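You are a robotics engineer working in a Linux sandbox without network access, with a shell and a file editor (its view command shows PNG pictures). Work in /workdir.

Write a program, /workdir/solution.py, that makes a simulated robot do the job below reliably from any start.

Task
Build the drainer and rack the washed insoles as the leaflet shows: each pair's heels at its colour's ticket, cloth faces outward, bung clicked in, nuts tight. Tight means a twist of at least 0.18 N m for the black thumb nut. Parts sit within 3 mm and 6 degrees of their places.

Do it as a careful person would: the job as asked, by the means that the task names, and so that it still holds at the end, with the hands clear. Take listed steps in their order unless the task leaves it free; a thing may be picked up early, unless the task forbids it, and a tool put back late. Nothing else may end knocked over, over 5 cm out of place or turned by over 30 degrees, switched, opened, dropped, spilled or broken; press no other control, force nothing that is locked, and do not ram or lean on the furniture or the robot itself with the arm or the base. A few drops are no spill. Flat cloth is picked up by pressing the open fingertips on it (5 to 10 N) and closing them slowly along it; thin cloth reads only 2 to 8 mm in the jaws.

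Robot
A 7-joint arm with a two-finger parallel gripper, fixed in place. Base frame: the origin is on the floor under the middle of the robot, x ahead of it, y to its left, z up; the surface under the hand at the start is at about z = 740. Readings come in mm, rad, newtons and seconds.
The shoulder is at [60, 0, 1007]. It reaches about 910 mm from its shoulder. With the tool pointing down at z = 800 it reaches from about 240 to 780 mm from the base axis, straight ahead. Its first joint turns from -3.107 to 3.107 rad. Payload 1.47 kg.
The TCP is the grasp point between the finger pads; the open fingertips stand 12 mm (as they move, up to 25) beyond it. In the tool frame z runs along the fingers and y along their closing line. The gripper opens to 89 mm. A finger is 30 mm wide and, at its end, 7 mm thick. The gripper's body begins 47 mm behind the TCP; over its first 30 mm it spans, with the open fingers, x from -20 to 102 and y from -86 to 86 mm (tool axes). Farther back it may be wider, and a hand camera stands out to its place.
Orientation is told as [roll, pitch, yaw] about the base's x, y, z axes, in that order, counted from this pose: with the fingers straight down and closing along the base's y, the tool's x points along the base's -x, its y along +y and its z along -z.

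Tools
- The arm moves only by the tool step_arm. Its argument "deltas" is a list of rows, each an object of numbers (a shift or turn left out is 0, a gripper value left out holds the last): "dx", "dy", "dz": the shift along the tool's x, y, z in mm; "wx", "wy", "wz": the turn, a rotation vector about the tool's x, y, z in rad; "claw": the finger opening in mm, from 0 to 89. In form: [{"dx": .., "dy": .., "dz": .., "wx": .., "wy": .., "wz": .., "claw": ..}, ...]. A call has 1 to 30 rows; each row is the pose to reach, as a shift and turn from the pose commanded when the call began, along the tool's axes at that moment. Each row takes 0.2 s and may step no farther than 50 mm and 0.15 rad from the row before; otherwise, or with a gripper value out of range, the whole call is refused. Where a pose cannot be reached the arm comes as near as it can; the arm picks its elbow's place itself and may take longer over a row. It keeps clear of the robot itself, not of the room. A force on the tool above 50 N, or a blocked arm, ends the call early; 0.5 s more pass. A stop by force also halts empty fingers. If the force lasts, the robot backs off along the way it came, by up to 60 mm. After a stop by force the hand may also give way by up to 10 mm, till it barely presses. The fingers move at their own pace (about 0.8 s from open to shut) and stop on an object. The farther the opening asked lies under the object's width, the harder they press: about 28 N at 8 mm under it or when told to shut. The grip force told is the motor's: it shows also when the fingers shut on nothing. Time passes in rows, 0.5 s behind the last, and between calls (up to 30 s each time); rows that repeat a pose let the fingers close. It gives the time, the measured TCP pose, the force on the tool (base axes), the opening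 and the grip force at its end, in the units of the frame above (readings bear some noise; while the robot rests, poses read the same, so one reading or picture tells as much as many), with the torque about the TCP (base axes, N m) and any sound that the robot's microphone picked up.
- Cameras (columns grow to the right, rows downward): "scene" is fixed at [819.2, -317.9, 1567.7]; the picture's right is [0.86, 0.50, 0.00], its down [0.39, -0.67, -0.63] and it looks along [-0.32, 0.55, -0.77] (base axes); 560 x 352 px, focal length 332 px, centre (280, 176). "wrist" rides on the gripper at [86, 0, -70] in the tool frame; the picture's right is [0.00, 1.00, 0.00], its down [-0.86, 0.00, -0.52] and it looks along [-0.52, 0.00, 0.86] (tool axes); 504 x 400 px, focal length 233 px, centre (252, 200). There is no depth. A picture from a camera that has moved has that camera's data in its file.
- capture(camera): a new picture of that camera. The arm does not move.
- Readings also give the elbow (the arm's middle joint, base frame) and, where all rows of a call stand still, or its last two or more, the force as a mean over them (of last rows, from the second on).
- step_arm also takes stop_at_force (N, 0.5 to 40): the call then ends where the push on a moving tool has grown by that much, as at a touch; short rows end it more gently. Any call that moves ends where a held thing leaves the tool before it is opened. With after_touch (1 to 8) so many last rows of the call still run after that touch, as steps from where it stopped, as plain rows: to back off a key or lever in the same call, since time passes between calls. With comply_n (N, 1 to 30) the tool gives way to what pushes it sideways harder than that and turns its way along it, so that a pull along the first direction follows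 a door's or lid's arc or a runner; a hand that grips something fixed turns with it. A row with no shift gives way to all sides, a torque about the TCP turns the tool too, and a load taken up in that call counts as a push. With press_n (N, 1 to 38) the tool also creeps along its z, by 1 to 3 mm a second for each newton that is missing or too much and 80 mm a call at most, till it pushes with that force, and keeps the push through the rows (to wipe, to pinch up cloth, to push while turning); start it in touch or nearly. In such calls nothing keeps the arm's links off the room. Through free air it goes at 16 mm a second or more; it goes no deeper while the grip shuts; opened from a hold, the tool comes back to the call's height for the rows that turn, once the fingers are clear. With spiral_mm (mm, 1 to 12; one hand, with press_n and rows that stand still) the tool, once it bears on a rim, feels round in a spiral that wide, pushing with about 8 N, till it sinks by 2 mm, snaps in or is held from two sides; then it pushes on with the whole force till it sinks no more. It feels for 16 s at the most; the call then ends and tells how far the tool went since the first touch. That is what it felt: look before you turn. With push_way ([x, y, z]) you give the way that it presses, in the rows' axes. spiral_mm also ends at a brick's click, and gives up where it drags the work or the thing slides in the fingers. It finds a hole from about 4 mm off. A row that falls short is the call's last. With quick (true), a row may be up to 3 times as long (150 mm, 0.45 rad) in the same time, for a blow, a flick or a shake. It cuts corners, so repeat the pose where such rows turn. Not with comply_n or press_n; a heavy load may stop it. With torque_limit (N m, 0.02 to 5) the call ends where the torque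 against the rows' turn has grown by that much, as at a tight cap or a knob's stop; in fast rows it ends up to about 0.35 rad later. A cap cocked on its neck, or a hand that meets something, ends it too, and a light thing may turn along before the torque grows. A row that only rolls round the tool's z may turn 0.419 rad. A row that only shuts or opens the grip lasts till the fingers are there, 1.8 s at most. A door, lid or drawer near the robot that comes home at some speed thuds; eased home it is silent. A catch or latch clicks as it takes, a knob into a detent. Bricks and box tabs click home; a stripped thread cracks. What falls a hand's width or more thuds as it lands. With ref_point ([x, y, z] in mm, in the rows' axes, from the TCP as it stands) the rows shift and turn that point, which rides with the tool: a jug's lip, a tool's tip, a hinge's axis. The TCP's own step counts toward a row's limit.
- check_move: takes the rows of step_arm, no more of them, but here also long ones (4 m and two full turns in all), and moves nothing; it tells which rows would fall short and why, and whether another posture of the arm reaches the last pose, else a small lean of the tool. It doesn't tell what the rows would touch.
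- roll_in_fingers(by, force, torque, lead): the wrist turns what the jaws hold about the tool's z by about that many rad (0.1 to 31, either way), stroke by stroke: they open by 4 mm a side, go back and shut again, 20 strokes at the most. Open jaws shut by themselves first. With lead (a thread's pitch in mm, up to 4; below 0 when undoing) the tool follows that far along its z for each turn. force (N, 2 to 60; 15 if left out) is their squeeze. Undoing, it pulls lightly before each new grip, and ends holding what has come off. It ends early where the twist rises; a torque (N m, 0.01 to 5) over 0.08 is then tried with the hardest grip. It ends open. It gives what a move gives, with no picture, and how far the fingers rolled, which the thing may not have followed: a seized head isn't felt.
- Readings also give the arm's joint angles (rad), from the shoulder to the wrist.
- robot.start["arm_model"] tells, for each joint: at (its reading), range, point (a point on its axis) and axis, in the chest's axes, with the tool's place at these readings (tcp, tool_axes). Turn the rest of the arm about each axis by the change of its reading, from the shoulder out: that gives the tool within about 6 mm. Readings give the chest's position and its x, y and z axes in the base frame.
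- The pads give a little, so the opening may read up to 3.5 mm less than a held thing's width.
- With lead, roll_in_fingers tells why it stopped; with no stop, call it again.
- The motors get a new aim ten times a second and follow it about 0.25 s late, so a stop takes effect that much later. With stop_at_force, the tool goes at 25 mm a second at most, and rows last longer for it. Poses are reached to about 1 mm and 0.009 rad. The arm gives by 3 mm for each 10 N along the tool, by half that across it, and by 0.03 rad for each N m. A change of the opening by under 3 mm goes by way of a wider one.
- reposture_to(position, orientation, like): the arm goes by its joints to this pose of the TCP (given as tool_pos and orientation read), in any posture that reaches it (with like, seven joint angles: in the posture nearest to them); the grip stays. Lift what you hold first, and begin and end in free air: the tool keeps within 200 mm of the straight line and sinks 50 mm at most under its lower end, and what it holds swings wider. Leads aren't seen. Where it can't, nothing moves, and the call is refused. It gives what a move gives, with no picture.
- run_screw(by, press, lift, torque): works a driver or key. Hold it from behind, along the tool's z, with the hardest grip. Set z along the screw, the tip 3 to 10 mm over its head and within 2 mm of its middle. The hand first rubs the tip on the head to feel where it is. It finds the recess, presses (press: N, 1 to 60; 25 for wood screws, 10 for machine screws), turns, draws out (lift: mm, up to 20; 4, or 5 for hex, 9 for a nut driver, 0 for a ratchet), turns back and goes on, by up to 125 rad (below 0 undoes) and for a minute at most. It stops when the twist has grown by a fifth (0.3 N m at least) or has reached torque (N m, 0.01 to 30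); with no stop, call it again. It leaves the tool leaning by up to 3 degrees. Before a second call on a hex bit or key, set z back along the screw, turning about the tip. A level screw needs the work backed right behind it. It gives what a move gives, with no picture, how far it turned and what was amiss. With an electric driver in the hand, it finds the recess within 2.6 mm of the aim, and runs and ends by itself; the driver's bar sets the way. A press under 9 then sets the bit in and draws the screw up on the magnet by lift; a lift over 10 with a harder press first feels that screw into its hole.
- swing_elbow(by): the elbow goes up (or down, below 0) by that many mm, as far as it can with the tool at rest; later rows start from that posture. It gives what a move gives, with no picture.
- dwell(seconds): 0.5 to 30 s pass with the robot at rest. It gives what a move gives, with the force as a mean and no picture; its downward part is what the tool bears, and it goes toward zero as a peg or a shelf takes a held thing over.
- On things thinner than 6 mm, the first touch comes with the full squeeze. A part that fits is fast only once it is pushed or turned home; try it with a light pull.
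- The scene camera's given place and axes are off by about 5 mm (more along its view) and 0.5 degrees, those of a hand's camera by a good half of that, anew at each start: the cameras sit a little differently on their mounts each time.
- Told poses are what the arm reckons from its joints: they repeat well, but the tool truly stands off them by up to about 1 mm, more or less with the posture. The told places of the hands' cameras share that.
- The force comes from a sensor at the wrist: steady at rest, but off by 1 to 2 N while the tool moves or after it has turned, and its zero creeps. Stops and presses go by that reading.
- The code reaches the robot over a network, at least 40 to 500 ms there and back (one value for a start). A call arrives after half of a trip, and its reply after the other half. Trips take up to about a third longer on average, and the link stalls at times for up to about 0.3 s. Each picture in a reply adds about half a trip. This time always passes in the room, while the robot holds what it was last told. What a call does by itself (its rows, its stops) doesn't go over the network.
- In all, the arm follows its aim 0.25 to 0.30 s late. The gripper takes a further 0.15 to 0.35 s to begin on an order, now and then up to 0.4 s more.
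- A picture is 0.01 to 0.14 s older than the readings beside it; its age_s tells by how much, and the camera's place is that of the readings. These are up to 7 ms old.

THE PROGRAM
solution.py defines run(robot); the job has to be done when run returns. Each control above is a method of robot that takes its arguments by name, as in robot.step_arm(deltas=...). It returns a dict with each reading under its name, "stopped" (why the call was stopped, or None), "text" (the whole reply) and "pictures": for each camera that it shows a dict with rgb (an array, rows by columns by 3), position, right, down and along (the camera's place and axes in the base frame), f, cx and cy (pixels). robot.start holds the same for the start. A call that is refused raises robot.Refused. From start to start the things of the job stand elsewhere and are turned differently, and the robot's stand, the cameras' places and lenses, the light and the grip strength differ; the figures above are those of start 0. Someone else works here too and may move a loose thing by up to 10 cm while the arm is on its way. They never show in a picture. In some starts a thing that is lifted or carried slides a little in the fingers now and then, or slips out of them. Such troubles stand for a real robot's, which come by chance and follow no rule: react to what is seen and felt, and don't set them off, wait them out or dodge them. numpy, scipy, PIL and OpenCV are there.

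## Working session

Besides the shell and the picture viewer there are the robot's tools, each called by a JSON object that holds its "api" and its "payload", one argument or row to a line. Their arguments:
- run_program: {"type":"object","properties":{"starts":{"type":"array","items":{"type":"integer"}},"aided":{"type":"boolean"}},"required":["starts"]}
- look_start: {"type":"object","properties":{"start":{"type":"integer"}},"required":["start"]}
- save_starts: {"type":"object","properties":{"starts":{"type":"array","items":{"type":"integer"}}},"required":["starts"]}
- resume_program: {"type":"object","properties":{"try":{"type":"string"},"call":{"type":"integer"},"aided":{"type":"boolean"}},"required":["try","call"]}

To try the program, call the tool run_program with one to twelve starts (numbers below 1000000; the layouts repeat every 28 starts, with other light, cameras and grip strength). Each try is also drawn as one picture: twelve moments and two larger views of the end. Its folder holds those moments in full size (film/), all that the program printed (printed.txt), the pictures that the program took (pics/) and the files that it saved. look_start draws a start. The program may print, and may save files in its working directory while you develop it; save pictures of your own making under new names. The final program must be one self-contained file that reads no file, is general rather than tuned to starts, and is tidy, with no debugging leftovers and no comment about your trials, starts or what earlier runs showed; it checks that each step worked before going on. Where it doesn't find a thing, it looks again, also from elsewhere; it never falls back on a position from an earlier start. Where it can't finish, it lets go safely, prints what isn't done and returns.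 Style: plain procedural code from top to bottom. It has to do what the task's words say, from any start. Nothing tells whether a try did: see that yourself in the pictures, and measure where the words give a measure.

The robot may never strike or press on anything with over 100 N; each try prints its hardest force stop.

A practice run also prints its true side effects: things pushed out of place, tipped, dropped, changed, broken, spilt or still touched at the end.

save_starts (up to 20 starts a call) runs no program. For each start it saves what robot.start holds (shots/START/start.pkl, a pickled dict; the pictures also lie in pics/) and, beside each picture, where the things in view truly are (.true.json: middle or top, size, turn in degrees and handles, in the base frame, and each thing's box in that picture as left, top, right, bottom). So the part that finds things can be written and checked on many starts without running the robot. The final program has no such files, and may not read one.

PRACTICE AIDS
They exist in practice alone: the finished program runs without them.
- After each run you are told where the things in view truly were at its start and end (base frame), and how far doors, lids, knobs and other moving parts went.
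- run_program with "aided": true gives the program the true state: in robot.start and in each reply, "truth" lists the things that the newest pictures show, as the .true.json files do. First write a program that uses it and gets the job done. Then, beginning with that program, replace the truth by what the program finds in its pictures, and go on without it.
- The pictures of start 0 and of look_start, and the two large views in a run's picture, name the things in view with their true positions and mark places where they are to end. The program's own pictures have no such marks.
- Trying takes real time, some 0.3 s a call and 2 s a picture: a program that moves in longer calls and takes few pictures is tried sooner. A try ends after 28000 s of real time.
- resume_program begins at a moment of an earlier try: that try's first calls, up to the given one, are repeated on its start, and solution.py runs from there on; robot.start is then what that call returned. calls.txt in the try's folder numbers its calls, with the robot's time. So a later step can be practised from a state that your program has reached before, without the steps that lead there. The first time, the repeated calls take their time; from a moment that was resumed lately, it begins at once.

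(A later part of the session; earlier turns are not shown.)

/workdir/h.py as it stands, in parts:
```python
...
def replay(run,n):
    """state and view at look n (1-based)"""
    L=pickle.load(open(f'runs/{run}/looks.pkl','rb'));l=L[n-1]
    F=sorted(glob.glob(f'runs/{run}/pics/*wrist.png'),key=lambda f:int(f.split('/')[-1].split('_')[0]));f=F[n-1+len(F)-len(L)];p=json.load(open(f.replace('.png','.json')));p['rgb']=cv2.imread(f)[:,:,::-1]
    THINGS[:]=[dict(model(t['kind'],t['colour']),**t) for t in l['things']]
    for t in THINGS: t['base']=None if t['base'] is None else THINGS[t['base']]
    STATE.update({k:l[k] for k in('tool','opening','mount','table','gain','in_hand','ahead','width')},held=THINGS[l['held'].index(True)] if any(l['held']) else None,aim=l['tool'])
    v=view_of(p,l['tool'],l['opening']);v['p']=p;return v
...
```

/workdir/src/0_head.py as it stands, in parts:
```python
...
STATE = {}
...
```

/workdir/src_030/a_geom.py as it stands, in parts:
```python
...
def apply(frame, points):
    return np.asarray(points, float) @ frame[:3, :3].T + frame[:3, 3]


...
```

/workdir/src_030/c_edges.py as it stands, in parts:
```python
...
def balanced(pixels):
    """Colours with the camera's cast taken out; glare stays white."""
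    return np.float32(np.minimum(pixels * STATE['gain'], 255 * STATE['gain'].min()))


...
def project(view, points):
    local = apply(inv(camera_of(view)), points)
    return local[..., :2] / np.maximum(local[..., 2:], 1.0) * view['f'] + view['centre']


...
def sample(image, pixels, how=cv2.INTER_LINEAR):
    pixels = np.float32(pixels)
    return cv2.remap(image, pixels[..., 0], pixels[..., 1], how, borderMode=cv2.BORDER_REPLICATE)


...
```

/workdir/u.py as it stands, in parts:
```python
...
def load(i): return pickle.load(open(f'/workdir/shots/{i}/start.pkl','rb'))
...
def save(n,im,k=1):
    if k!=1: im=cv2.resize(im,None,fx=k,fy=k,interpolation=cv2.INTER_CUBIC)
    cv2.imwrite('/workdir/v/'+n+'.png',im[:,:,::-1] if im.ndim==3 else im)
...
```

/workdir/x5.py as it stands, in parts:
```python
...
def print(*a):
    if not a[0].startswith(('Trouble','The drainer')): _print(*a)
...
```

{"api": "run_program", "payload": {
  "starts": [401,402,404,405,407,408,409,410,412,414,415,417],
  "aided": true
}}

```text
start 401: the program ran to its end; ended at 1626 s after 892 calls; force stops 0; side effects: none; picture: runs/039_start401/film.png
truly, at the start (base frame, mm): drainer pan middle [399.0, 325.0, 824.0], turned -42.0 degrees; slotted comb middle [581.0, 217.0, 764.0], turned 47.0 degrees; slotted comb middle [596.0, 173.0, 764.0], turned 45.0 degrees; washed grey insole middle [208.0, 587.0, 792.0], turned -16.0 degrees; washed grey insole middle [127.0, 611.0, 792.0], turned -16.0 degrees; grey ticket middle [527.0, 7.0, 764.0], turned -43.0 degrees; washed blue insole middle [262.0, 571.0, 791.0], turned -16.0 degrees; washed blue insole middle [74.0, 627.0, 791.0], turned -16.0 degrees; blue ticket middle [463.0, 67.0, 764.0], turned -43.0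 degrees; washed orange insole middle [154.0, 603.0, 789.0], turned -16.0 degrees; washed orange insole middle [235.0, 579.0, 789.0], turned -16.0 degrees; orange ticket middle [559.0, -23.0, 764.0], turned -43.0 degrees; washed purple insole middle [101.0, 619.0, 788.0], turned -16.0 degrees; washed purple insole middle [181.0, 595.0, 788.0], turned -16.0 degrees; purple ticket middle [495.0, 37.0, 764.0], turned -43.0 degrees; carrying handle middle [676.0, 196.0, 746.0], turned 46.0 degrees
truly, at the end (base frame, mm): drainer pan middle [399.0, 325.0, 824.0], turned -42.0 degrees; slotted comb middle [358.0, 279.0, 772.0], turned -42.0 degrees; slotted comb middle [439.0, 369.0, 772.0], turned -42.0 degrees; washed grey insole middle [336.0, 401.0, 806.0], turned -41.0 degrees; washed grey insole middle [357.0, 382.0, 806.0], turned -41.0 degrees; grey ticket middle [249.0, 282.0, 770.0], turned 138.0 degrees; washed blue insole middle [378.0, 364.0, 805.0], turned -42.0 degrees; washed blue insole middle [398.0, 345.0, 805.0], turned -42.0 degrees; blue ticket middle [290.0, 244.0, 770.0], turned -42.0 degrees; washed orange insole middle [419.0, 326.0, 803.0], turned -41.0 degrees; washed orange insole middle [441.0, 308.0, 803.0], turned -41.0 degrees; orange ticket middle [332.0, 207.0, 770.0], turned -42.0 degrees; washed purple insole middle [461.0, 289.0, 802.0], turned -42.0 degrees; washed purple insole middle [482.0, 271.0, 802.0], turned -42.0 degrees; purple ticket middle [375.0, 170.0, 770.0], turned -42.0 degrees; carrying handle middle [399.0, 324.0, 889.0], turned -42.0 degrees
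Trouble with the black nut: it is not where it was.
The drainer is built and the insoles are racked.

start 402: the program ran to its end; ended at 1574 s after 861 calls; force stops 0; side effects: none; picture: runs/039_start402/film.png
truly, at the start (base frame, mm): drainer pan middle [393.0, 399.0, 824.0], turned -46.0 degrees; slotted comb middle [554.0, 254.0, 764.0], turned -132.0 degrees; slotted comb middle [567.0, 211.0, 764.0], turned 46.0 degrees; washed grey insole middle [221.0, 632.0, 792.0], turned -45.0 degrees; washed grey insole middle [162.0, 691.0, 792.0], turned -45.0 degrees; grey ticket middle [465.0, 53.0, 764.0], turned -43.0 degrees; washed blue insole middle [261.0, 592.0, 791.0], turned -45.0 degrees; washed blue insole middle [122.0, 730.0, 791.0], turned -45.0 degrees; blue ticket middle [401.0, 113.0, 764.0], turned -43.0 degrees; washed orange insole middle [182.0, 671.0, 789.0], turned -45.0 degrees; washed orange insole middle [241.0, 612.0, 789.0], turned -45.0 degrees; orange ticket middle [497.0, 23.0, 764.0], turned -43.0 degrees; washed purple insole middle [142.0, 711.0, 788.0], turned -45.0 degrees; washed purple insole middle [202.0, 651.0, 788.0], turned -45.0 degrees; purple ticket middle [433.0, 83.0, 764.0], turned -43.0 degrees; carrying handle middle [638.0, 218.0, 746.0], turned 43.0 degrees
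truly, at the end (base frame, mm): drainer pan middle [393.0, 399.0, 824.0], turned -46.0 degrees; slotted comb middle [349.0, 357.0, 772.0], turned -46.0 degrees; slotted comb middle [436.0, 440.0, 772.0], turned 134.0 degrees; washed grey insole middle [336.0, 481.0, 806.0], turned -46.0 degrees; washed grey insole middle [355.0, 460.0, 806.0], turned -46.0 degrees; grey ticket middle [239.0, 368.0, 770.0], turned 133.0 degrees; washed blue insole middle [375.0, 439.0, 805.0], turned -46.0 degrees; washed blue insole middle [394.0, 419.0, 805.0], turned -46.0 degrees; blue ticket middle [278.0, 327.0, 770.0], turned 134.0 degrees; washed orange insole middle [413.0, 399.0, 803.0], turned -46.0 degrees; washed orange insole middle [433.0, 378.0, 803.0], turned -46.0 degrees; orange ticket middle [317.0, 287.0, 770.0], turned 134.0 degrees; washed purple insole middle [451.0, 358.0, 802.0], turned -46.0 degrees; washed purple insole middle [471.0, 338.0, 802.0], turned -46.0 degrees; purple ticket middle [355.0, 247.0, 770.0], turned -47.0 degrees; carrying handle middle [391.0, 398.0, 889.0], turned 133.0 degrees
Trouble with the black nut: it is not where it was.
The drainer is built and the insoles are racked.

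start 404: the program ran to its end; ended at 1777 s after 977 calls; force stops 0; side effects: none; picture: runs/039_start404/film.png
truly, at the start (base frame, mm): drainer pan middle [457.0, 41.0, 824.0], turned -88.0 degrees; slotted comb middle [493.0, -163.0, 764.0], turned -3.0 degrees; slotted comb middle [513.0, -200.0, 764.0], turned 0.0 degrees; washed grey insole middle [508.0, 345.0, 792.0], turned -90.0 degrees; washed grey insole middle [508.0, 429.0, 792.0], turned -90.0 degrees; grey ticket middle [313.0, -288.0, 764.0], turned -96.0 degrees; washed blue insole middle [508.0, 289.0, 791.0], turned -90.0 degrees; washed blue insole middle [508.0, 485.0, 791.0], turned -90.0 degrees; blue ticket middle [322.0, -200.0, 764.0], turned -96.0 degrees; washed orange insole middle [508.0, 401.0, 789.0], turned -90.0 degrees; washed orange insole middle [508.0, 317.0, 789.0], turned -90.0 degrees; orange ticket middle [308.0, -332.0, 764.0], turned -96.0 degrees; washed purple insole middle [508.0, 457.0, 788.0], turned -90.0 degrees; washed purple insole middle [508.0, 373.0, 788.0], turned -90.0 degrees; purple ticket middle [317.0, -244.0, 764.0], turned -96.0 degrees; carrying handle middle [534.0, -244.0, 746.0], turned 1.0 degrees
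truly, at the end (base frame, mm): drainer pan middle [457.0, 41.0, 824.0], turned -88.0 degrees; slotted comb middle [396.0, 39.0, 772.0], turned 92.0 degrees; slotted comb middle [517.0, 44.0, 772.0], turned 92.0 degrees; washed grey insole middle [469.0, 140.0, 806.0], turned -87.0 degrees; washed grey insole middle [471.0, 112.0, 806.0], turned -87.0 degrees; grey ticket middle [322.0, 121.0, 770.0], turned 92.0 degrees; washed blue insole middle [472.0, 84.0, 805.0], turned -87.0 degrees; washed blue insole middle [473.0, 56.0, 805.0], turned -88.0 degrees; blue ticket middle [324.0, 65.0, 770.0], turned 92.0 degrees; washed orange insole middle [472.0, 28.0, 803.0], turned -88.0 degrees; washed orange insole middle [474.0, 0.0, 803.0], turned -88.0 degrees; orange ticket middle [326.0, 8.0, 770.0], turned -88.0 degrees; washed purple insole middle [475.0, -28.0, 802.0], turned -88.0 degrees; washed purple insole middle [475.0, -56.0, 802.0], turned -88.0 degrees; purple ticket middle [328.0, -47.0, 770.0], turned -88.0 degrees; carrying handle middle [456.0, 42.0, 889.0], turned 92.0 degrees
Trouble with the black post: it slipped out of the fingers.
The drainer is built and the insoles are racked.

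start 405: the program ran to its end; ended at 1853 s after 935 calls; force stops 0; side effects: none; picture: runs/039_start405/film.png
truly, at the start (base frame, mm): drainer pan middle [498.0, 67.0, 824.0], turned -90.0 degrees; slotted comb middle [497.0, -130.0, 764.0], turned -2.0 degrees; slotted comb middle [510.0, -231.0, 764.0], turned 0.0 degrees; washed grey insole middle [549.0, 341.0, 792.0], turned -93.0 degrees; washed grey insole middle [554.0, 424.0, 792.0], turned -93.0 degrees; grey ticket middle [329.0, -222.0, 764.0], turned -93.0 degrees; washed blue insole middle [546.0, 285.0, 791.0], turned -93.0 degrees; washed blue insole middle [557.0, 480.0, 791.0], turned -93.0 degrees; blue ticket middle [334.0, -134.0, 764.0], turned -93.0 degrees; washed orange insole middle [552.0, 397.0, 789.0], turned -93.0 degrees; washed orange insole middle [547.0, 313.0, 789.0], turned -93.0 degrees; orange ticket middle [327.0, -265.0, 764.0], turned -93.0 degrees; washed purple insole middle [556.0, 452.0, 788.0], turned -93.0 degrees; washed purple insole middle [551.0, 369.0, 788.0], turned -93.0 degrees; purple ticket middle [332.0, -178.0, 764.0], turned -93.0 degrees; carrying handle middle [728.0, -413.0, 746.0], turned -97.0 degrees
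truly, at the end (base frame, mm): drainer pan middle [498.0, 67.0, 824.0], turned -90.0 degrees; slotted comb middle [558.0, 67.0, 772.0], turned -90.0 degrees; slotted comb middle [437.0, 67.0, 772.0], turned 90.0 degrees; washed grey insole middle [513.0, 165.0, 806.0], turned -90.0 degrees; washed grey insole middle [513.0, 137.0, 806.0], turned -90.0 degrees; grey ticket middle [366.0, 151.0, 770.0], turned 90.0 degrees; washed blue insole middle [513.0, 109.0, 805.0], turned -90.0 degrees; washed blue insole middle [513.0, 81.0, 805.0], turned -90.0 degrees; blue ticket middle [366.0, 94.0, 770.0], turned 90.0 degrees; washed orange insole middle [513.0, 53.0, 803.0], turned -90.0 degrees; washed orange insole middle [512.0, 25.0, 803.0], turned -90.0 degrees; orange ticket middle [366.0, 39.0, 770.0], turned 90.0 degrees; washed purple insole middle [513.0, -3.0, 802.0], turned -90.0 degrees; washed purple insole middle [512.0, -31.0, 802.0], turned -90.0 degrees; purple ticket middle [366.0, -17.0, 770.0], turned -90.0 degrees; carrying handle middle [497.0, 68.0, 889.0], turned -90.0 degrees
Trouble with the red bung: it is not where it was.
The drainer is built and the insoles are racked.

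start 407: the program ran to its end; ended at 1770 s after 897 calls; force stops 0; side effects: none; picture: runs/039_start407/film.png
truly, at the start (base frame, mm): drainer pan middle [410.0, 424.0, 824.0], turned -48.0 degrees; slotted comb middle [553.0, 264.0, 764.0], turned -151.0 degrees; slotted comb middle [569.0, 568.0, 764.0], turned 121.0 degrees; washed grey insole middle [175.0, 603.0, 792.0], turned -54.0 degrees; washed grey insole middle [126.0, 671.0, 792.0], turned -54.0 degrees; grey ticket middle [503.0, 80.0, 764.0], turned -40.0 degrees; washed blue insole middle [208.0, 557.0, 791.0], turned -54.0 degrees; washed blue insole middle [93.0, 716.0, 791.0], turned -54.0 degrees; blue ticket middle [435.0, 136.0, 764.0], turned -40.0 degrees; washed orange insole middle [142.0, 648.0, 789.0], turned -54.0 degrees; washed orange insole middle [191.0, 580.0, 789.0], turned -54.0 degrees; orange ticket middle [537.0, 52.0, 764.0], turned -40.0 degrees; washed purple insole middle [109.0, 694.0, 788.0], turned -54.0 degrees; washed purple insole middle [159.0, 625.0, 788.0], turned -54.0 degrees; purple ticket middle [469.0, 108.0, 764.0], turned -40.0 degrees; carrying handle middle [694.0, 278.0, 746.0], turned 39.0 degrees
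truly, at the end (base frame, mm): drainer pan middle [410.0, 424.0, 824.0], turned -48.0 degrees; slotted comb middle [455.0, 464.0, 772.0], turned -48.0 degrees; slotted comb middle [365.0, 383.0, 772.0], turned -48.0 degrees; washed grey insole middle [356.0, 507.0, 806.0], turned -48.0 degrees; washed grey insole middle [375.0, 487.0, 806.0], turned -48.0 degrees; grey ticket middle [256.0, 398.0, 770.0], turned 132.0 degrees; washed blue insole middle [394.0, 466.0, 805.0], turned -48.0 degrees; washed blue insole middle [412.0, 444.0, 805.0], turned -48.0 degrees; blue ticket middle [294.0, 357.0, 770.0], turned 132.0 degrees; washed orange insole middle [431.0, 424.0, 803.0], turned -48.0 degrees; washed orange insole middle [450.0, 403.0, 803.0], turned -48.0 degrees; orange ticket middle [330.0, 315.0, 770.0], turned 132.0 degrees; washed purple insole middle [468.0, 382.0, 802.0], turned -48.0 degrees; washed purple insole middle [486.0, 360.0, 802.0], turned -48.0 degrees; purple ticket middle [368.0, 273.0, 770.0], turned -48.0 degrees; carrying handle middle [410.0, 423.0, 889.0], turned 132.0 degrees
Trouble with the red bung: it is not where it was.
The drainer is built and the insoles are racked.

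start 408: the program ran to its end; ended at 1847 s after 1057 calls; force stops 0; side effects: none; picture: runs/039_start408/film.png
truly, at the start (base frame, mm): drainer pan middle [458.0, 44.0, 824.0], turned -92.0 degrees; slotted comb middle [556.0, -154.0, 764.0], turned -3.0 degrees; slotted comb middle [524.0, -200.0, 764.0], turned 0.0 degrees; washed grey insole middle [494.0, 366.0, 792.0], turned -90.0 degrees; washed grey insole middle [495.0, 450.0, 792.0], turned -90.0 degrees; grey ticket middle [342.0, -269.0, 764.0], turned -85.0 degrees; washed blue insole middle [494.0, 310.0, 791.0], turned -90.0 degrees; washed blue insole middle [495.0, 506.0, 791.0], turned -90.0 degrees; blue ticket middle [334.0, -181.0, 764.0], turned -85.0 degrees; washed orange insole middle [494.0, 422.0, 789.0], turned -90.0 degrees; washed orange insole middle [494.0, 338.0, 789.0], turned -90.0 degrees; orange ticket middle [345.0, -313.0, 764.0], turned -85.0 degrees; washed purple insole middle [495.0, 478.0, 788.0], turned -90.0 degrees; washed purple insole middle [494.0, 394.0, 788.0], turned -90.0 degrees; purple ticket middle [338.0, -225.0, 764.0], turned -85.0 degrees; carrying handle middle [552.0, -252.0, 746.0], turned -1.0 degrees
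truly, at the end (base frame, mm): drainer pan middle [458.0, 44.0, 824.0], turned -92.0 degrees; slotted comb middle [397.0, 46.0, 772.0], turned 88.0 degrees; slotted comb middle [517.0, 41.0, 772.0], turned 88.0 degrees; washed grey insole middle [477.0, 141.0, 806.0], turned -93.0 degrees; washed grey insole middle [476.0, 113.0, 806.0], turned -93.0 degrees; grey ticket middle [330.0, 134.0, 770.0], turned 87.0 degrees; washed blue insole middle [475.0, 85.0, 805.0], turned -93.0 degrees; washed blue insole middle [473.0, 57.0, 805.0], turned -93.0 degrees; blue ticket middle [327.0, 77.0, 770.0], turned 87.0 degrees; washed orange insole middle [471.0, 30.0, 803.0], turned -92.0 degrees; washed orange insole middle [472.0, 1.0, 803.0], turned -92.0 degrees; orange ticket middle [324.0, 22.0, 770.0], turned 87.0 degrees; washed purple insole middle [470.0, -26.0, 802.0], turned -93.0 degrees; washed purple insole middle [468.0, -55.0, 802.0], turned -93.0 degrees; purple ticket middle [322.0, -34.0, 770.0], turned -92.0 degrees; carrying handle middle [457.0, 43.0, 889.0], turned 88.0 degrees
Trouble with the grey ticket: it slipped out of the fingers.
Trouble with the black post: it slipped out of the fingers.
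Trouble with the black nut: it slipped out of the fingers.
The drainer is built and the insoles are racked.

start 409: the program ran to its end; ended at 1638 s after 973 calls; force stops 0; side effects: none; picture: runs/039_start409/film.png
truly, at the start (base frame, mm): drainer pan middle [512.0, 65.0, 824.0], turned -90.0 degrees; slotted comb middle [558.0, -133.0, 764.0], turned -4.0 degrees; slotted comb middle [608.0, -205.0, 764.0], turned 172.0 degrees; washed grey insole middle [488.0, 341.0, 792.0], turned -89.0 degrees; washed grey insole middle [486.0, 425.0, 792.0], turned -89.0 degrees; grey ticket middle [315.0, -191.0, 764.0], turned -97.0 degrees; washed blue insole middle [489.0, 285.0, 791.0], turned -89.0 degrees; washed blue insole middle [485.0, 481.0, 791.0], turned -89.0 degrees; blue ticket middle [326.0, -104.0, 764.0], turned -97.0 degrees; washed orange insole middle [487.0, 397.0, 789.0], turned -89.0 degrees; washed orange insole middle [488.0, 313.0, 789.0], turned -89.0 degrees; orange ticket middle [309.0, -235.0, 764.0], turned -97.0 degrees; washed purple insole middle [486.0, 453.0, 788.0], turned -89.0 degrees; washed purple insole middle [487.0, 369.0, 788.0], turned -89.0 degrees; purple ticket middle [321.0, -147.0, 764.0], turned -97.0 degrees; carrying handle middle [556.0, -264.0, 746.0], turned -1.0 degrees
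truly, at the end (base frame, mm): drainer pan middle [512.0, 65.0, 824.0], turned -90.0 degrees; slotted comb middle [451.0, 66.0, 772.0], turned -90.0 degrees; slotted comb middle [571.0, 65.0, 772.0], turned -90.0 degrees; washed grey insole middle [528.0, 164.0, 806.0], turned -90.0 degrees; washed grey insole middle [527.0, 135.0, 806.0], turned -90.0 degrees; grey ticket middle [380.0, 150.0, 770.0], turned 90.0 degrees; washed blue insole middle [527.0, 107.0, 805.0], turned -90.0 degrees; washed blue insole middle [527.0, 80.0, 805.0], turned -90.0 degrees; blue ticket middle [379.0, 93.0, 770.0], turned 90.0 degrees; washed orange insole middle [527.0, 52.0, 803.0], turned -90.0 degrees; washed orange insole middle [526.0, 23.0, 803.0], turned -90.0 degrees; orange ticket middle [380.0, 37.0, 770.0], turned 90.0 degrees; washed purple insole middle [526.0, -5.0, 802.0], turned -90.0 degrees; washed purple insole middle [526.0, -32.0, 802.0], turned -90.0 degrees; purple ticket middle [379.0, -18.0, 770.0], turned -90.0 degrees; carrying handle middle [510.0, 66.0, 889.0], turned 90.0 degrees
The drainer is built and the insoles are racked.

start 410: the program ran to its end; ended at 1550 s after 836 calls; force stops 0; side effects: none; picture: runs/039_start410/film.png
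truly, at the start (base frame, mm): drainer pan middle [468.0, 312.0, 824.0], turned -136.0 degrees; slotted comb middle [614.0, 182.0, 764.0], turned 44.0 degrees; slotted comb middle [669.0, 172.0, 764.0], turned 45.0 degrees; washed grey insole middle [216.0, 510.0, 792.0], turned -35.0 degrees; washed grey insole middle [147.0, 558.0, 792.0], turned -35.0 degrees; grey ticket middle [549.0, -10.0, 764.0], turned -44.0 degrees; washed blue insole middle [262.0, 478.0, 791.0], turned -35.0 degrees; washed blue insole middle [100.0, 590.0, 791.0], turned -35.0 degrees; blue ticket middle [487.0, 52.0, 764.0], turned -44.0 degrees; washed orange insole middle [170.0, 542.0, 789.0], turned -35.0 degrees; washed orange insole middle [239.0, 494.0, 789.0], turned -35.0 degrees; orange ticket middle [581.0, -41.0, 764.0], turned -44.0 degrees; washed purple insole middle [124.0, 574.0, 788.0], turned -35.0 degrees; washed purple insole middle [193.0, 526.0, 788.0], turned -35.0 degrees; purple ticket middle [518.0, 21.0, 764.0], turned -44.0 degrees; carrying handle middle [695.0, 133.0, 746.0], turned 43.0 degrees
truly, at the end (base frame, mm): drainer pan middle [468.0, 312.0, 824.0], turned -136.0 degrees; slotted comb middle [425.0, 356.0, 772.0], turned 44.0 degrees; slotted comb middle [509.0, 269.0, 772.0], turned 44.0 degrees; washed grey insole middle [548.0, 370.0, 806.0], turned -135.0 degrees; washed grey insole middle [528.0, 350.0, 806.0], turned -136.0 degrees; washed blue insole middle [508.0, 330.0, 805.0], turned -136.0 degrees; washed blue insole middle [488.0, 311.0, 805.0], turned -136.0 degrees; washed orange insole middle [468.0, 292.0, 803.0], turned -136.0 degrees; washed orange insole middle [448.0, 272.0, 803.0], turned -136.0 degrees; washed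 purple insole middle [428.0, 253.0, 802.0], turned -136.0 degrees; washed purple insole middle [408.0, 233.0, 802.0], turned -135.0 degrees; purple ticket middle [315.0, 347.0, 770.0], turned 44.0 degrees; carrying handle middle [467.0, 313.0, 889.0], turned 44.0 degrees; handle post middle [566.0, 408.0, 815.0], turned 14.0 degrees; handle post middle [368.0, 216.0, 815.0], turned 164.0 degrees; drain bung middle [467.0, 312.0, 760.0], turned 38.0 degrees
The drainer is built and the insoles are racked.

start 412: the program ran to its end; ended at 2296 s after 1036 calls; force stops 0; side effects: none; picture: runs/039_start412/film.png
truly, at the start (base frame, mm): drainer pan middle [331.0, 394.0, 824.0], turned -44.0 degrees; slotted comb middle [511.0, 259.0, 764.0], turned -131.0 degrees; slotted comb middle [490.0, 520.0, 764.0], turned 126.0 degrees; washed grey insole middle [173.0, 656.0, 792.0], turned -28.0 degrees; washed grey insole middle [99.0, 696.0, 792.0], turned -28.0 degrees; grey ticket middle [461.0, 74.0, 764.0], turned -38.0 degrees; washed blue insole middle [223.0, 629.0, 791.0], turned -28.0 degrees; washed blue insole middle [50.0, 723.0, 791.0], turned -28.0 degrees; blue ticket middle [392.0, 128.0, 764.0], turned -38.0 degrees; washed orange insole middle [124.0, 683.0, 789.0], turned -28.0 degrees; washed orange insole middle [198.0, 643.0, 789.0], turned -28.0 degrees; orange ticket middle [496.0, 47.0, 764.0], turned -38.0 degrees; washed purple insole middle [75.0, 709.0, 788.0], turned -28.0 degrees; washed purple insole middle [149.0, 669.0, 788.0], turned -28.0 degrees; purple ticket middle [427.0, 101.0, 764.0], turned -38.0 degrees; carrying handle middle [570.0, 247.0, 746.0], turned 44.0 degrees
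truly, at the end (base frame, mm): drainer pan middle [331.0, 394.0, 824.0], turned -44.0 degrees; slotted comb middle [372.0, 436.0, 772.0], turned -44.0 degrees; slotted comb middle [289.0, 350.0, 772.0], turned 136.0 degrees; washed grey insole middle [271.0, 472.0, 806.0], turned -44.0 degrees; washed grey insole middle [292.0, 453.0, 806.0], turned -44.0 degrees; grey ticket middle [178.0, 357.0, 770.0], turned 136.0 degrees; washed blue insole middle [311.0, 433.0, 805.0], turned -44.0 degrees; washed blue insole middle [331.0, 413.0, 805.0], turned -44.0 degrees; blue ticket middle [219.0, 317.0, 770.0], turned 136.0 degrees; washed orange insole middle [351.0, 394.0, 803.0], turned -44.0 degrees; washed orange insole middle [372.0, 375.0, 803.0], turned -44.0 degrees; orange ticket middle [260.0, 279.0, 770.0], turned 136.0 degrees; washed purple insole middle [392.0, 355.0, 802.0], turned -44.0 degrees; washed purple insole middle [412.0, 336.0, 802.0], turned -44.0 degrees; purple ticket middle [300.0, 240.0, 770.0], turned -44.0 degrees; carrying handle middle [330.0, 393.0, 889.0], turned 136.0 degrees
Trouble with the red bung: it slipped out of the fingers.
Trouble with the black post: it slipped out of the fingers.
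The drainer is built and the insoles are racked.

start 414: the program ran to its end; ended at 1680 s after 843 calls; force stops 0; side effects: none; picture: runs/039_start414/film.png
truly, at the start (base frame, mm): drainer pan middle [441.0, 105.0, 824.0], turned -88.0 degrees; slotted comb middle [446.0, -83.0, 764.0], turned -2.0 degrees; slotted comb middle [513.0, -150.0, 764.0], turned 0.0 degrees; washed grey insole middle [478.0, 398.0, 792.0], turned -82.0 degrees; washed grey insole middle [467.0, 481.0, 792.0], turned -82.0 degrees; grey ticket middle [348.0, -249.0, 764.0], turned -90.0 degrees; washed blue insole middle [486.0, 342.0, 791.0], turned -82.0 degrees; washed blue insole middle [460.0, 537.0, 791.0], turned -82.0 degrees; blue ticket middle [347.0, -161.0, 764.0], turned -90.0 degrees; washed orange insole middle [471.0, 453.0, 789.0], turned -82.0 degrees; washed orange insole middle [482.0, 370.0, 789.0], turned -82.0 degrees; orange ticket middle [348.0, -293.0, 764.0], turned -90.0 degrees; washed purple insole middle [464.0, 509.0, 788.0], turned -82.0 degrees; washed purple insole middle [475.0, 426.0, 788.0], turned -82.0 degrees; purple ticket middle [347.0, -205.0, 764.0], turned -90.0 degrees; carrying handle middle [567.0, -196.0, 746.0], turned 2.0 degrees
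truly, at the end (base frame, mm): drainer pan middle [440.0, 105.0, 824.0], turned -88.0 degrees; slotted comb middle [500.0, 108.0, 772.0], turned 92.0 degrees; slotted comb middle [379.0, 103.0, 772.0], turned 92.0 degrees; washed grey insole middle [451.0, 203.0, 806.0], turned -88.0 degrees; washed grey insole middle [452.0, 176.0, 806.0], turned -88.0 degrees; grey ticket middle [305.0, 184.0, 770.0], turned 92.0 degrees; washed blue insole middle [454.0, 148.0, 805.0], turned -88.0 degrees; washed blue insole middle [454.0, 120.0, 805.0], turned -88.0 degrees; blue ticket middle [308.0, 128.0, 770.0], turned 92.0 degrees; washed orange insole middle [455.0, 92.0, 803.0], turned -88.0 degrees; washed orange insole middle [457.0, 64.0, 803.0], turned -88.0 degrees; orange ticket middle [310.0, 72.0, 770.0], turned 92.0 degrees; washed purple insole middle [457.0, 36.0, 802.0], turned -88.0 degrees; washed purple insole middle [458.0, 8.0, 802.0], turned -88.0 degrees; purple ticket middle [312.0, 16.0, 770.0], turned 92.0 degrees; carrying handle middle [439.0, 106.0, 889.0], turned 92.0 degrees
The drainer is built and the insoles are racked.

start 415: the program ran to its end; ended at 1656 s after 963 calls; force stops 0; side effects: none; picture: runs/039_start415/film.png
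truly, at the start (base frame, mm): drainer pan middle [451.0, 311.0, 824.0], turned -51.0 degrees; slotted comb middle [624.0, 188.0, 764.0], turned 40.0 degrees; slotted comb middle [654.0, 150.0, 764.0], turned 48.0 degrees; washed grey insole middle [219.0, 496.0, 792.0], turned -44.0 degrees; washed grey insole middle [158.0, 554.0, 792.0], turned -44.0 degrees; grey ticket middle [575.0, -41.0, 764.0], turned -43.0 degrees; washed blue insole middle [259.0, 457.0, 791.0], turned -44.0 degrees; washed blue insole middle [118.0, 593.0, 791.0], turned -44.0 degrees; blue ticket middle [511.0, 19.0, 764.0], turned -43.0 degrees; washed orange insole middle [178.0, 535.0, 789.0], turned -44.0 degrees; washed orange insole middle [239.0, 476.0, 789.0], turned -44.0 degrees; orange ticket middle [607.0, -72.0, 764.0], turned -43.0 degrees; washed purple insole middle [138.0, 574.0, 788.0], turned -44.0 degrees; washed purple insole middle [199.0, 515.0, 788.0], turned -44.0 degrees; purple ticket middle [543.0, -11.0, 764.0], turned -43.0 degrees; carrying handle middle [702.0, 133.0, 746.0], turned 44.0 degrees
truly, at the end (base frame, mm): drainer pan middle [451.0, 311.0, 824.0], turned -51.0 degrees; slotted comb middle [403.0, 272.0, 772.0], turned 129.0 degrees; slotted comb middle [497.0, 348.0, 772.0], turned -51.0 degrees; washed grey insole middle [401.0, 397.0, 806.0], turned -51.0 degrees; washed grey insole middle [418.0, 375.0, 806.0], turned -51.0 degrees; grey ticket middle [296.0, 293.0, 770.0], turned 129.0 degrees; washed blue insole middle [437.0, 353.0, 805.0], turned -51.0 degrees; washed blue insole middle [454.0, 332.0, 805.0], turned -51.0 degrees; blue ticket middle [331.0, 250.0, 770.0], turned 129.0 degrees; washed orange insole middle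 [471.0, 310.0, 803.0], turned -51.0 degrees; washed orange insole middle [489.0, 288.0, 803.0], turned -51.0 degrees; orange ticket middle [367.0, 206.0, 770.0], turned -51.0 degrees; washed purple insole middle [507.0, 266.0, 802.0], turned -51.0 degrees; washed purple insole middle [523.0, 244.0, 802.0], turned -51.0 degrees; purple ticket middle [401.0, 162.0, 770.0], turned -51.0 degrees; carrying handle middle [451.0, 309.0, 889.0], turned -51.0 degrees
Trouble with the orange ticket: it slipped out of the fingers.
The drainer is built and the insoles are racked.

start 417: the program ran to its end; ended at 1534 s after 841 calls; force stops 0; side effects: none; picture: runs/039_start417/film.png
truly, at the start (base frame, mm): drainer pan middle [359.0, 438.0, 824.0], turned -42.0 degrees; slotted comb middle [497.0, 289.0, 764.0], turned 41.0 degrees; slotted comb middle [409.0, 86.0, 764.0], turned 137.0 degrees; washed grey insole middle [162.0, 652.0, 792.0], turned -42.0 degrees; washed grey insole middle [99.0, 708.0, 792.0], turned -42.0 degrees; grey ticket middle [451.0, 108.0, 764.0], turned -45.0 degrees; washed blue insole middle [204.0, 615.0, 791.0], turned -42.0 degrees; washed blue insole middle [58.0, 745.0, 791.0], turned -42.0 degrees; blue ticket middle [389.0, 171.0, 764.0], turned -45.0 degrees; washed orange insole middle [120.0, 689.0, 789.0], turned -42.0 degrees; washed orange insole middle [183.0, 633.0, 789.0], turned -42.0 degrees; orange ticket middle [482.0, 77.0, 764.0], turned -45.0 degrees; washed purple insole middle [79.0, 727.0, 788.0], turned -42.0 degrees; washed purple insole middle [141.0, 671.0, 788.0], turned -42.0 degrees; purple ticket middle [420.0, 140.0, 764.0], turned -45.0 degrees; carrying handle middle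 [589.0, 278.0, 746.0], turned 52.0 degrees
truly, at the end (base frame, mm): drainer pan middle [358.0, 438.0, 824.0], turned -42.0 degrees; slotted comb middle [398.0, 482.0, 772.0], turned 138.0 degrees; slotted comb middle [317.0, 393.0, 772.0], turned -42.0 degrees; washed grey insole middle [295.0, 515.0, 806.0], turned -42.0 degrees; washed grey insole middle [317.0, 496.0, 806.0], turned -42.0 degrees; grey ticket middle [208.0, 396.0, 770.0], turned 138.0 degrees; washed blue insole middle [337.0, 477.0, 805.0], turned -42.0 degrees; washed blue insole middle [358.0, 459.0, 805.0], turned -42.0 degrees; blue ticket middle [249.0, 359.0, 770.0], turned 138.0 degrees; washed orange insole middle [379.0, 439.0, 803.0], turned -42.0 degrees; washed orange insole middle [400.0, 421.0, 803.0], turned -42.0 degrees; orange ticket middle [291.0, 321.0, 770.0], turned 138.0 degrees; washed purple insole middle [420.0, 402.0, 802.0], turned -42.0 degrees; washed purple insole middle [441.0, 383.0, 802.0], turned -42.0 degrees; purple ticket middle [332.0, 284.0, 770.0], turned -42.0 degrees; carrying handle middle [357.0, 438.0, 889.0], turned 138.0 degrees
The drainer is built and the insoles are racked.
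```

```bash
cd /workdir; cp -r src src_039; ls runs/039_start408 | grep -v "^o[0-9]"; ls runs/039_start408/film; for s in 404 408 412 415; do ./K 039_start$s '!' 600; done
```

```text
calls.txt
film
film.png
log.txt
looks.pkl
pics
printed.txt
solution.py
00_0s.png
01_49s.png
02_97s.png
03_181s.png
04_301s.png
05_421s.png
06_654s.png
07_847s.png
08_1064s.png
09_1309s.png
10_1535s.png
11_1847s.png
544 black post; g 17; !it slipped out of the fingers; #106 1.09; g 17; home 0.17; placed 0.49
190 grey ticket; g 6.10; !it slipped out of the fingers; #46 0.84; g 6.10; home 0.00; placed 0.66
644 black post; g 17; !it slipped out of the fingers; #117 1.30; g 17; home -0.19; placed 0.68
869 black nut; g 25; !it slipped out of the fingers; #135 1.59; g 26; home 0.71
75 red bung; #26 1.32; F0.64; g 21; !it slipped out of the fingers; #33 1.29; F0.64; g 21; sd 0.74; #40 1.42; g 15; home 7.20
619 black post; g 17; !it slipped out of the fingers; #119 1.38; g 17; home 0.21; placed 0.83
232 orange ticket; g 5.90; !it slipped out of the fingers; #55 0.94; g 5.90; home -1.99; placed 0.72
```

View /workdir/runs/039_start408/film.png

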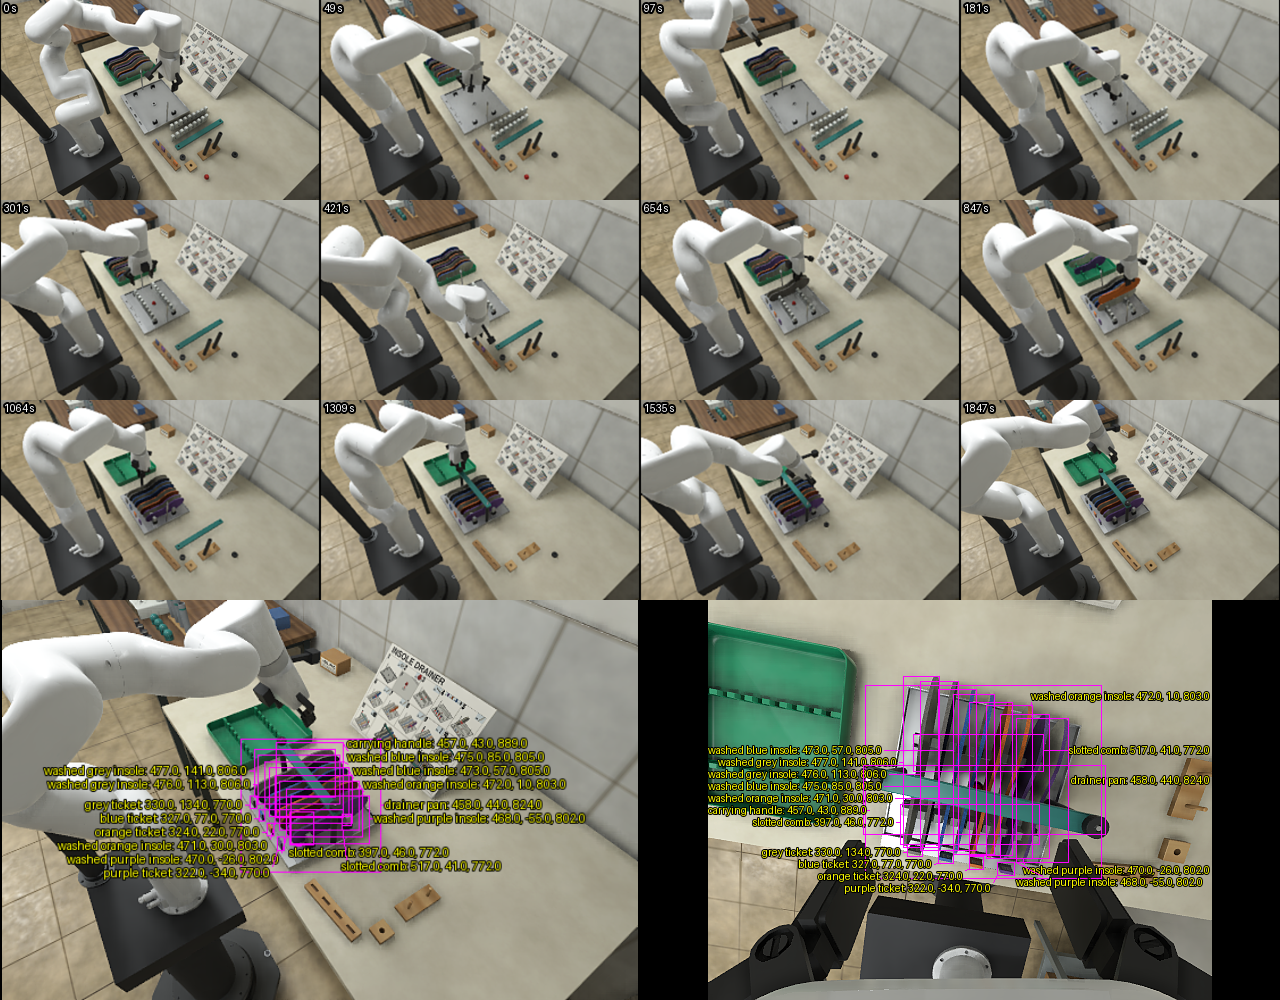

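```bash
cd /workdir && ls v | head -40; cat lf.py | head -40; cat shots/0/pics/*wrist.true.json | head -c 900
```

```text
S.pkl
a.png
a.txt
b.png
b.txt
case.pkl
d0.png
d1.png
d10.png
d11.png
d12.png
d13.png
d14.png
d15.png
d16.png
d17.png
d18.png
d19.png
d2.png
d20.png
d21.png
d22.png
d23.png
d24.png
d25.png
d26.png
d27.png
d28.png
d29.png
d3.png
d30.png
d31.png
d32.png
d33.png
d34.png
d35.png
d36.png
d37.png
d38.png
d39.png
import pickle
from u import *
def leaf(s):
    P,T=pickle.load(open(f'runs/009_start{s}/pics.pkl','rb'))
    sf=cv2.SIFT_create();F=[sf.detectAndCompute(cv2.cvtColor(P[i]['rgb'],cv2.COLOR_RGB2GRAY),None) for i in range(9)]
    X=[]
    for i,j in((7,8),(6,7),(3,7),(2,8),(3,8)):
        for m,n in cv2.BFMatcher().knnMatch(F[i][1],F[j][1],k=2):
            if m.distance<.8*n.distance:
                a=np.array(F[i][0][m.queryIdx].pt)+.5;b=np.array(F[j][0][m.trainIdx].pt)+.5
                x=tri([(P[i],*a),(P[j],*b)])
                if np.linalg.norm(proj(P[i],x)-a)<1.5 and 770<x[2]<1010 and 600<np.hypot(x[0]-60,x[1])<1100:X.append(x)
    X=np.array(X);best=(0,)
    for a in np.arange(-.6,1.4,.01):
        d=X[:,0]*np.cos(a)+X[:,1]*np.sin(a)-(X[:,2]-740)*np.tan(np.pi/6);m=np.median(d);n=np.exp(-((d-m)/4)**2)
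        if n.sum()>best[0]:best=(n.sum(),a,m,n>.3)
    _,a,m,k=best;ex=np.array([np.sin(a),-np.cos(a),0]);n=np.array([np.cos(a),np.sin(a),0]);ey=n*.5+[0,0,.866]
    o=n*m+ex*np.median(X[k]@ex)+ey*148.5
    return P,o,ex,ey
if __name__=='__main__':
    ims=[]
    for s,i in((7,8),(4,7)):
        P,o,ex,ey=leaf(s);ims.append(plane(P[i],o,ex,ey,500,340,.55,10))
    save('a',grid(ims,2))
{"time_s": 0.0, "things": [{"name": "drainer pan", "centre": [506.0, 375.0, 824.0], "size": [304.0, 288.0, 169.0], "yaw": 44.0, "tilt": 0, "foot_top_z": [740.0, 909.0], "box": [142, 64, 357, 289]}, {"name": "slotted comb", "centre": [704.0, 305.0, 764.0], "size": [238.0, 14.0, 48.0], "yaw": -127.0, "tilt": 0, "foot_top_z": [740.0, 788.0], "box": [171, 231, 262, 294]}, {"name": "slotted comb", "centre": [698.0, 207.0, 764.0], "size": [238.0, 14.0, 48.0], "yaw": 45.0, "tilt": 0, "foot_top_z": [740.0, 788.0], "box": [128, 225, 220, 295]}, {"name": "washed grey insole", "centre": [217.0, 515.0, 792.0], "size": [6.0, 268.0, 88.0], "yaw": -31.0, "tilt": 0, "foot_top_z": [748.0, 836.0], "box": [356, 0, 455, 59]}, {"name": "washed grey insole", "centre": [145.0, 558.0, 792.0], "size": [6.0, 268.0, 88.0], "yaw": -31.0, "tilt": 0, "foot_top_z": [748.0, 836.0]}, {"name": "grey ticket", "centre": [5
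```

```bash
cd /workdir && python lf.py
```

```text
(no output)
```

View /workdir/v/a.png

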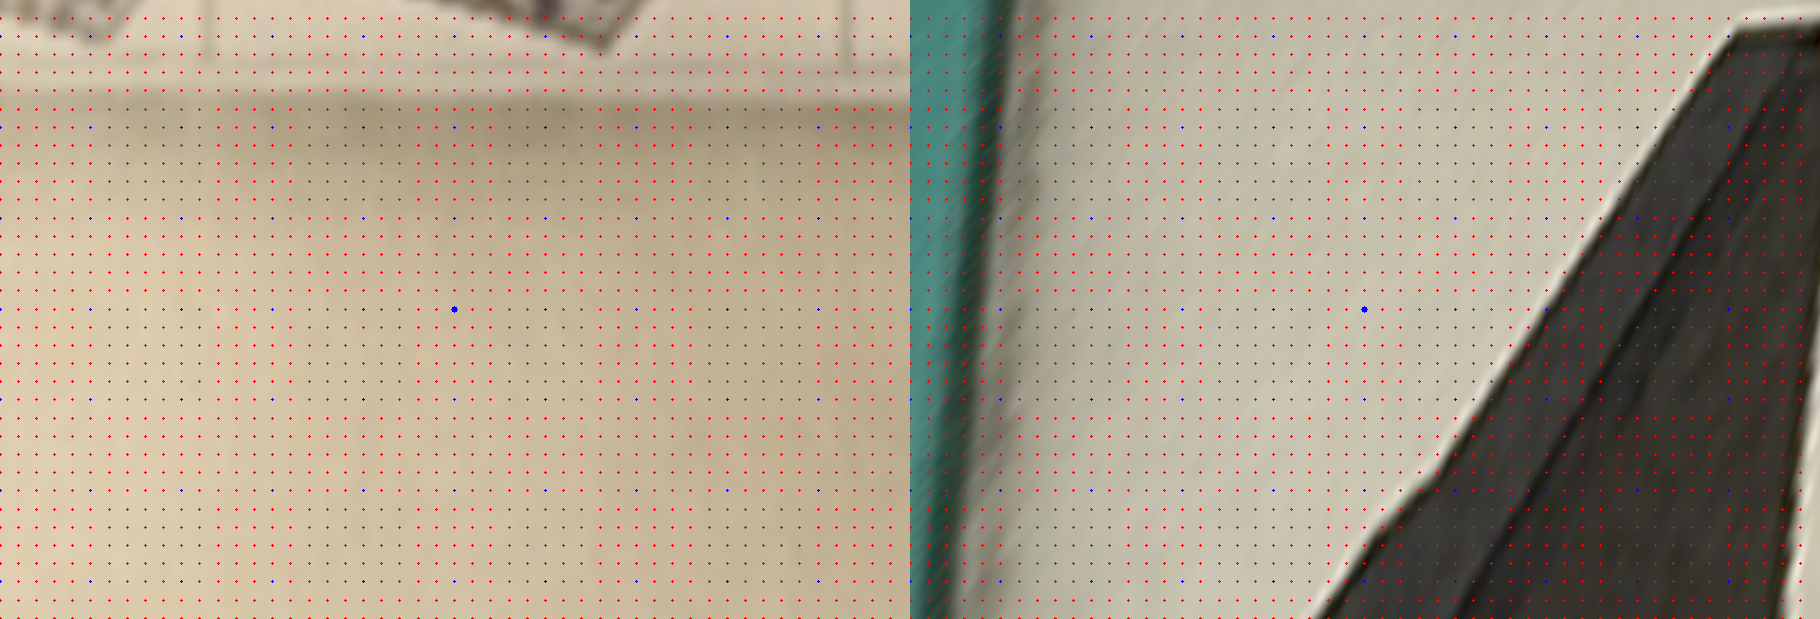

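View /workdir/start0/pics/000_wrist.png

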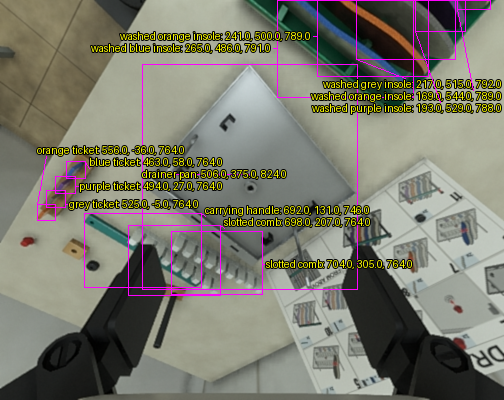

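```bash
cd /workdir && cat > t65.py <<'EOF'
exec(open('h.py').read())
k=3.;U,W=np.meshgrid(np.arange(225,-225,-1/k),np.arange(320,-5,-1/k));P=np.stack([W*.499,U,W*.8667],-1)
ims=[]
for run in [os.path.basename(r) for r in sorted(glob.glob('runs/03[79]_*'))]:
    L=pickle.load(open(f'runs/{run}/looks.pkl','rb'));lp=[t for t in L[25]['things'] if t['kind']=='leaflet'][0]['pose'];best=(1e9,0)
    for n,l in enumerate(L):
        c=apply(inv(l['tool']@L[25]['mount'])@lp,[(25,-126,43),(40,-190,75),(40,-60,75),(5,-190,9),(5,-60,9)])
        if (c[:,2]>50).all() and (abs(c[:,0]/c[:,2])<1.05).all() and (c[:,1]/c[:,2]>-.83).all() and (c[:,1]/c[:,2]<.1).all() and not any(l['held']): best=min(best,(c[0,2],n+1))
    if not best[1]: continue
    v=replay(run,best[1]);STATE['mount']=L[25]['mount'];ims.append((best[0],sample(balanced(v['p']['rgb']),project(v,apply(lp,P)),cv2.INTER_CUBIC)[640:960,780:1330]))
ims.sort(key=lambda e:e[0]);print([int(d) for d,_ in ims]);ref=ims[0][1];acc=[]
for d,im in ims[:12]:
    try:
        _,M=cv2.findTransformECC(ref.mean(2),im.mean(2),np.eye(2,3,dtype=np.float32),cv2.MOTION_AFFINE,(3,100,1e-5),None,9)
        acc.append(cv2.warpAffine(im,M,ref.shape[1::-1],flags=cv2.INTER_CUBIC+cv2.WARP_INVERSE_MAP,borderMode=1))
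    except Exception as e: pass
m=np.mean(acc,0);m=m+2*(m-cv2.GaussianBlur(m,(0,0),2.5));save('a',cv2.resize(np.uint8(np.clip(m*1.2,0,255)),None,fx=3,fy=3,interpolation=cv2.INTER_CUBIC))
EOF
python t65.py
```

```text
Traceback (most recent call last):
  File "/workdir/t65.py", line 5, in <module>
    L=pickle.load(open(f'runs/{run}/looks.pkl','rb'));lp=[t for t in L[25]['things'] if t['kind']=='leaflet'][0]['pose'];best=(1e9,0)
                                                         ~~~~~~~~~~~~~~~~~~~~~~~~~~~~~~~~~~~~~~~~~~~~~~~~~~~~^^^
IndexError: list index out of range
```

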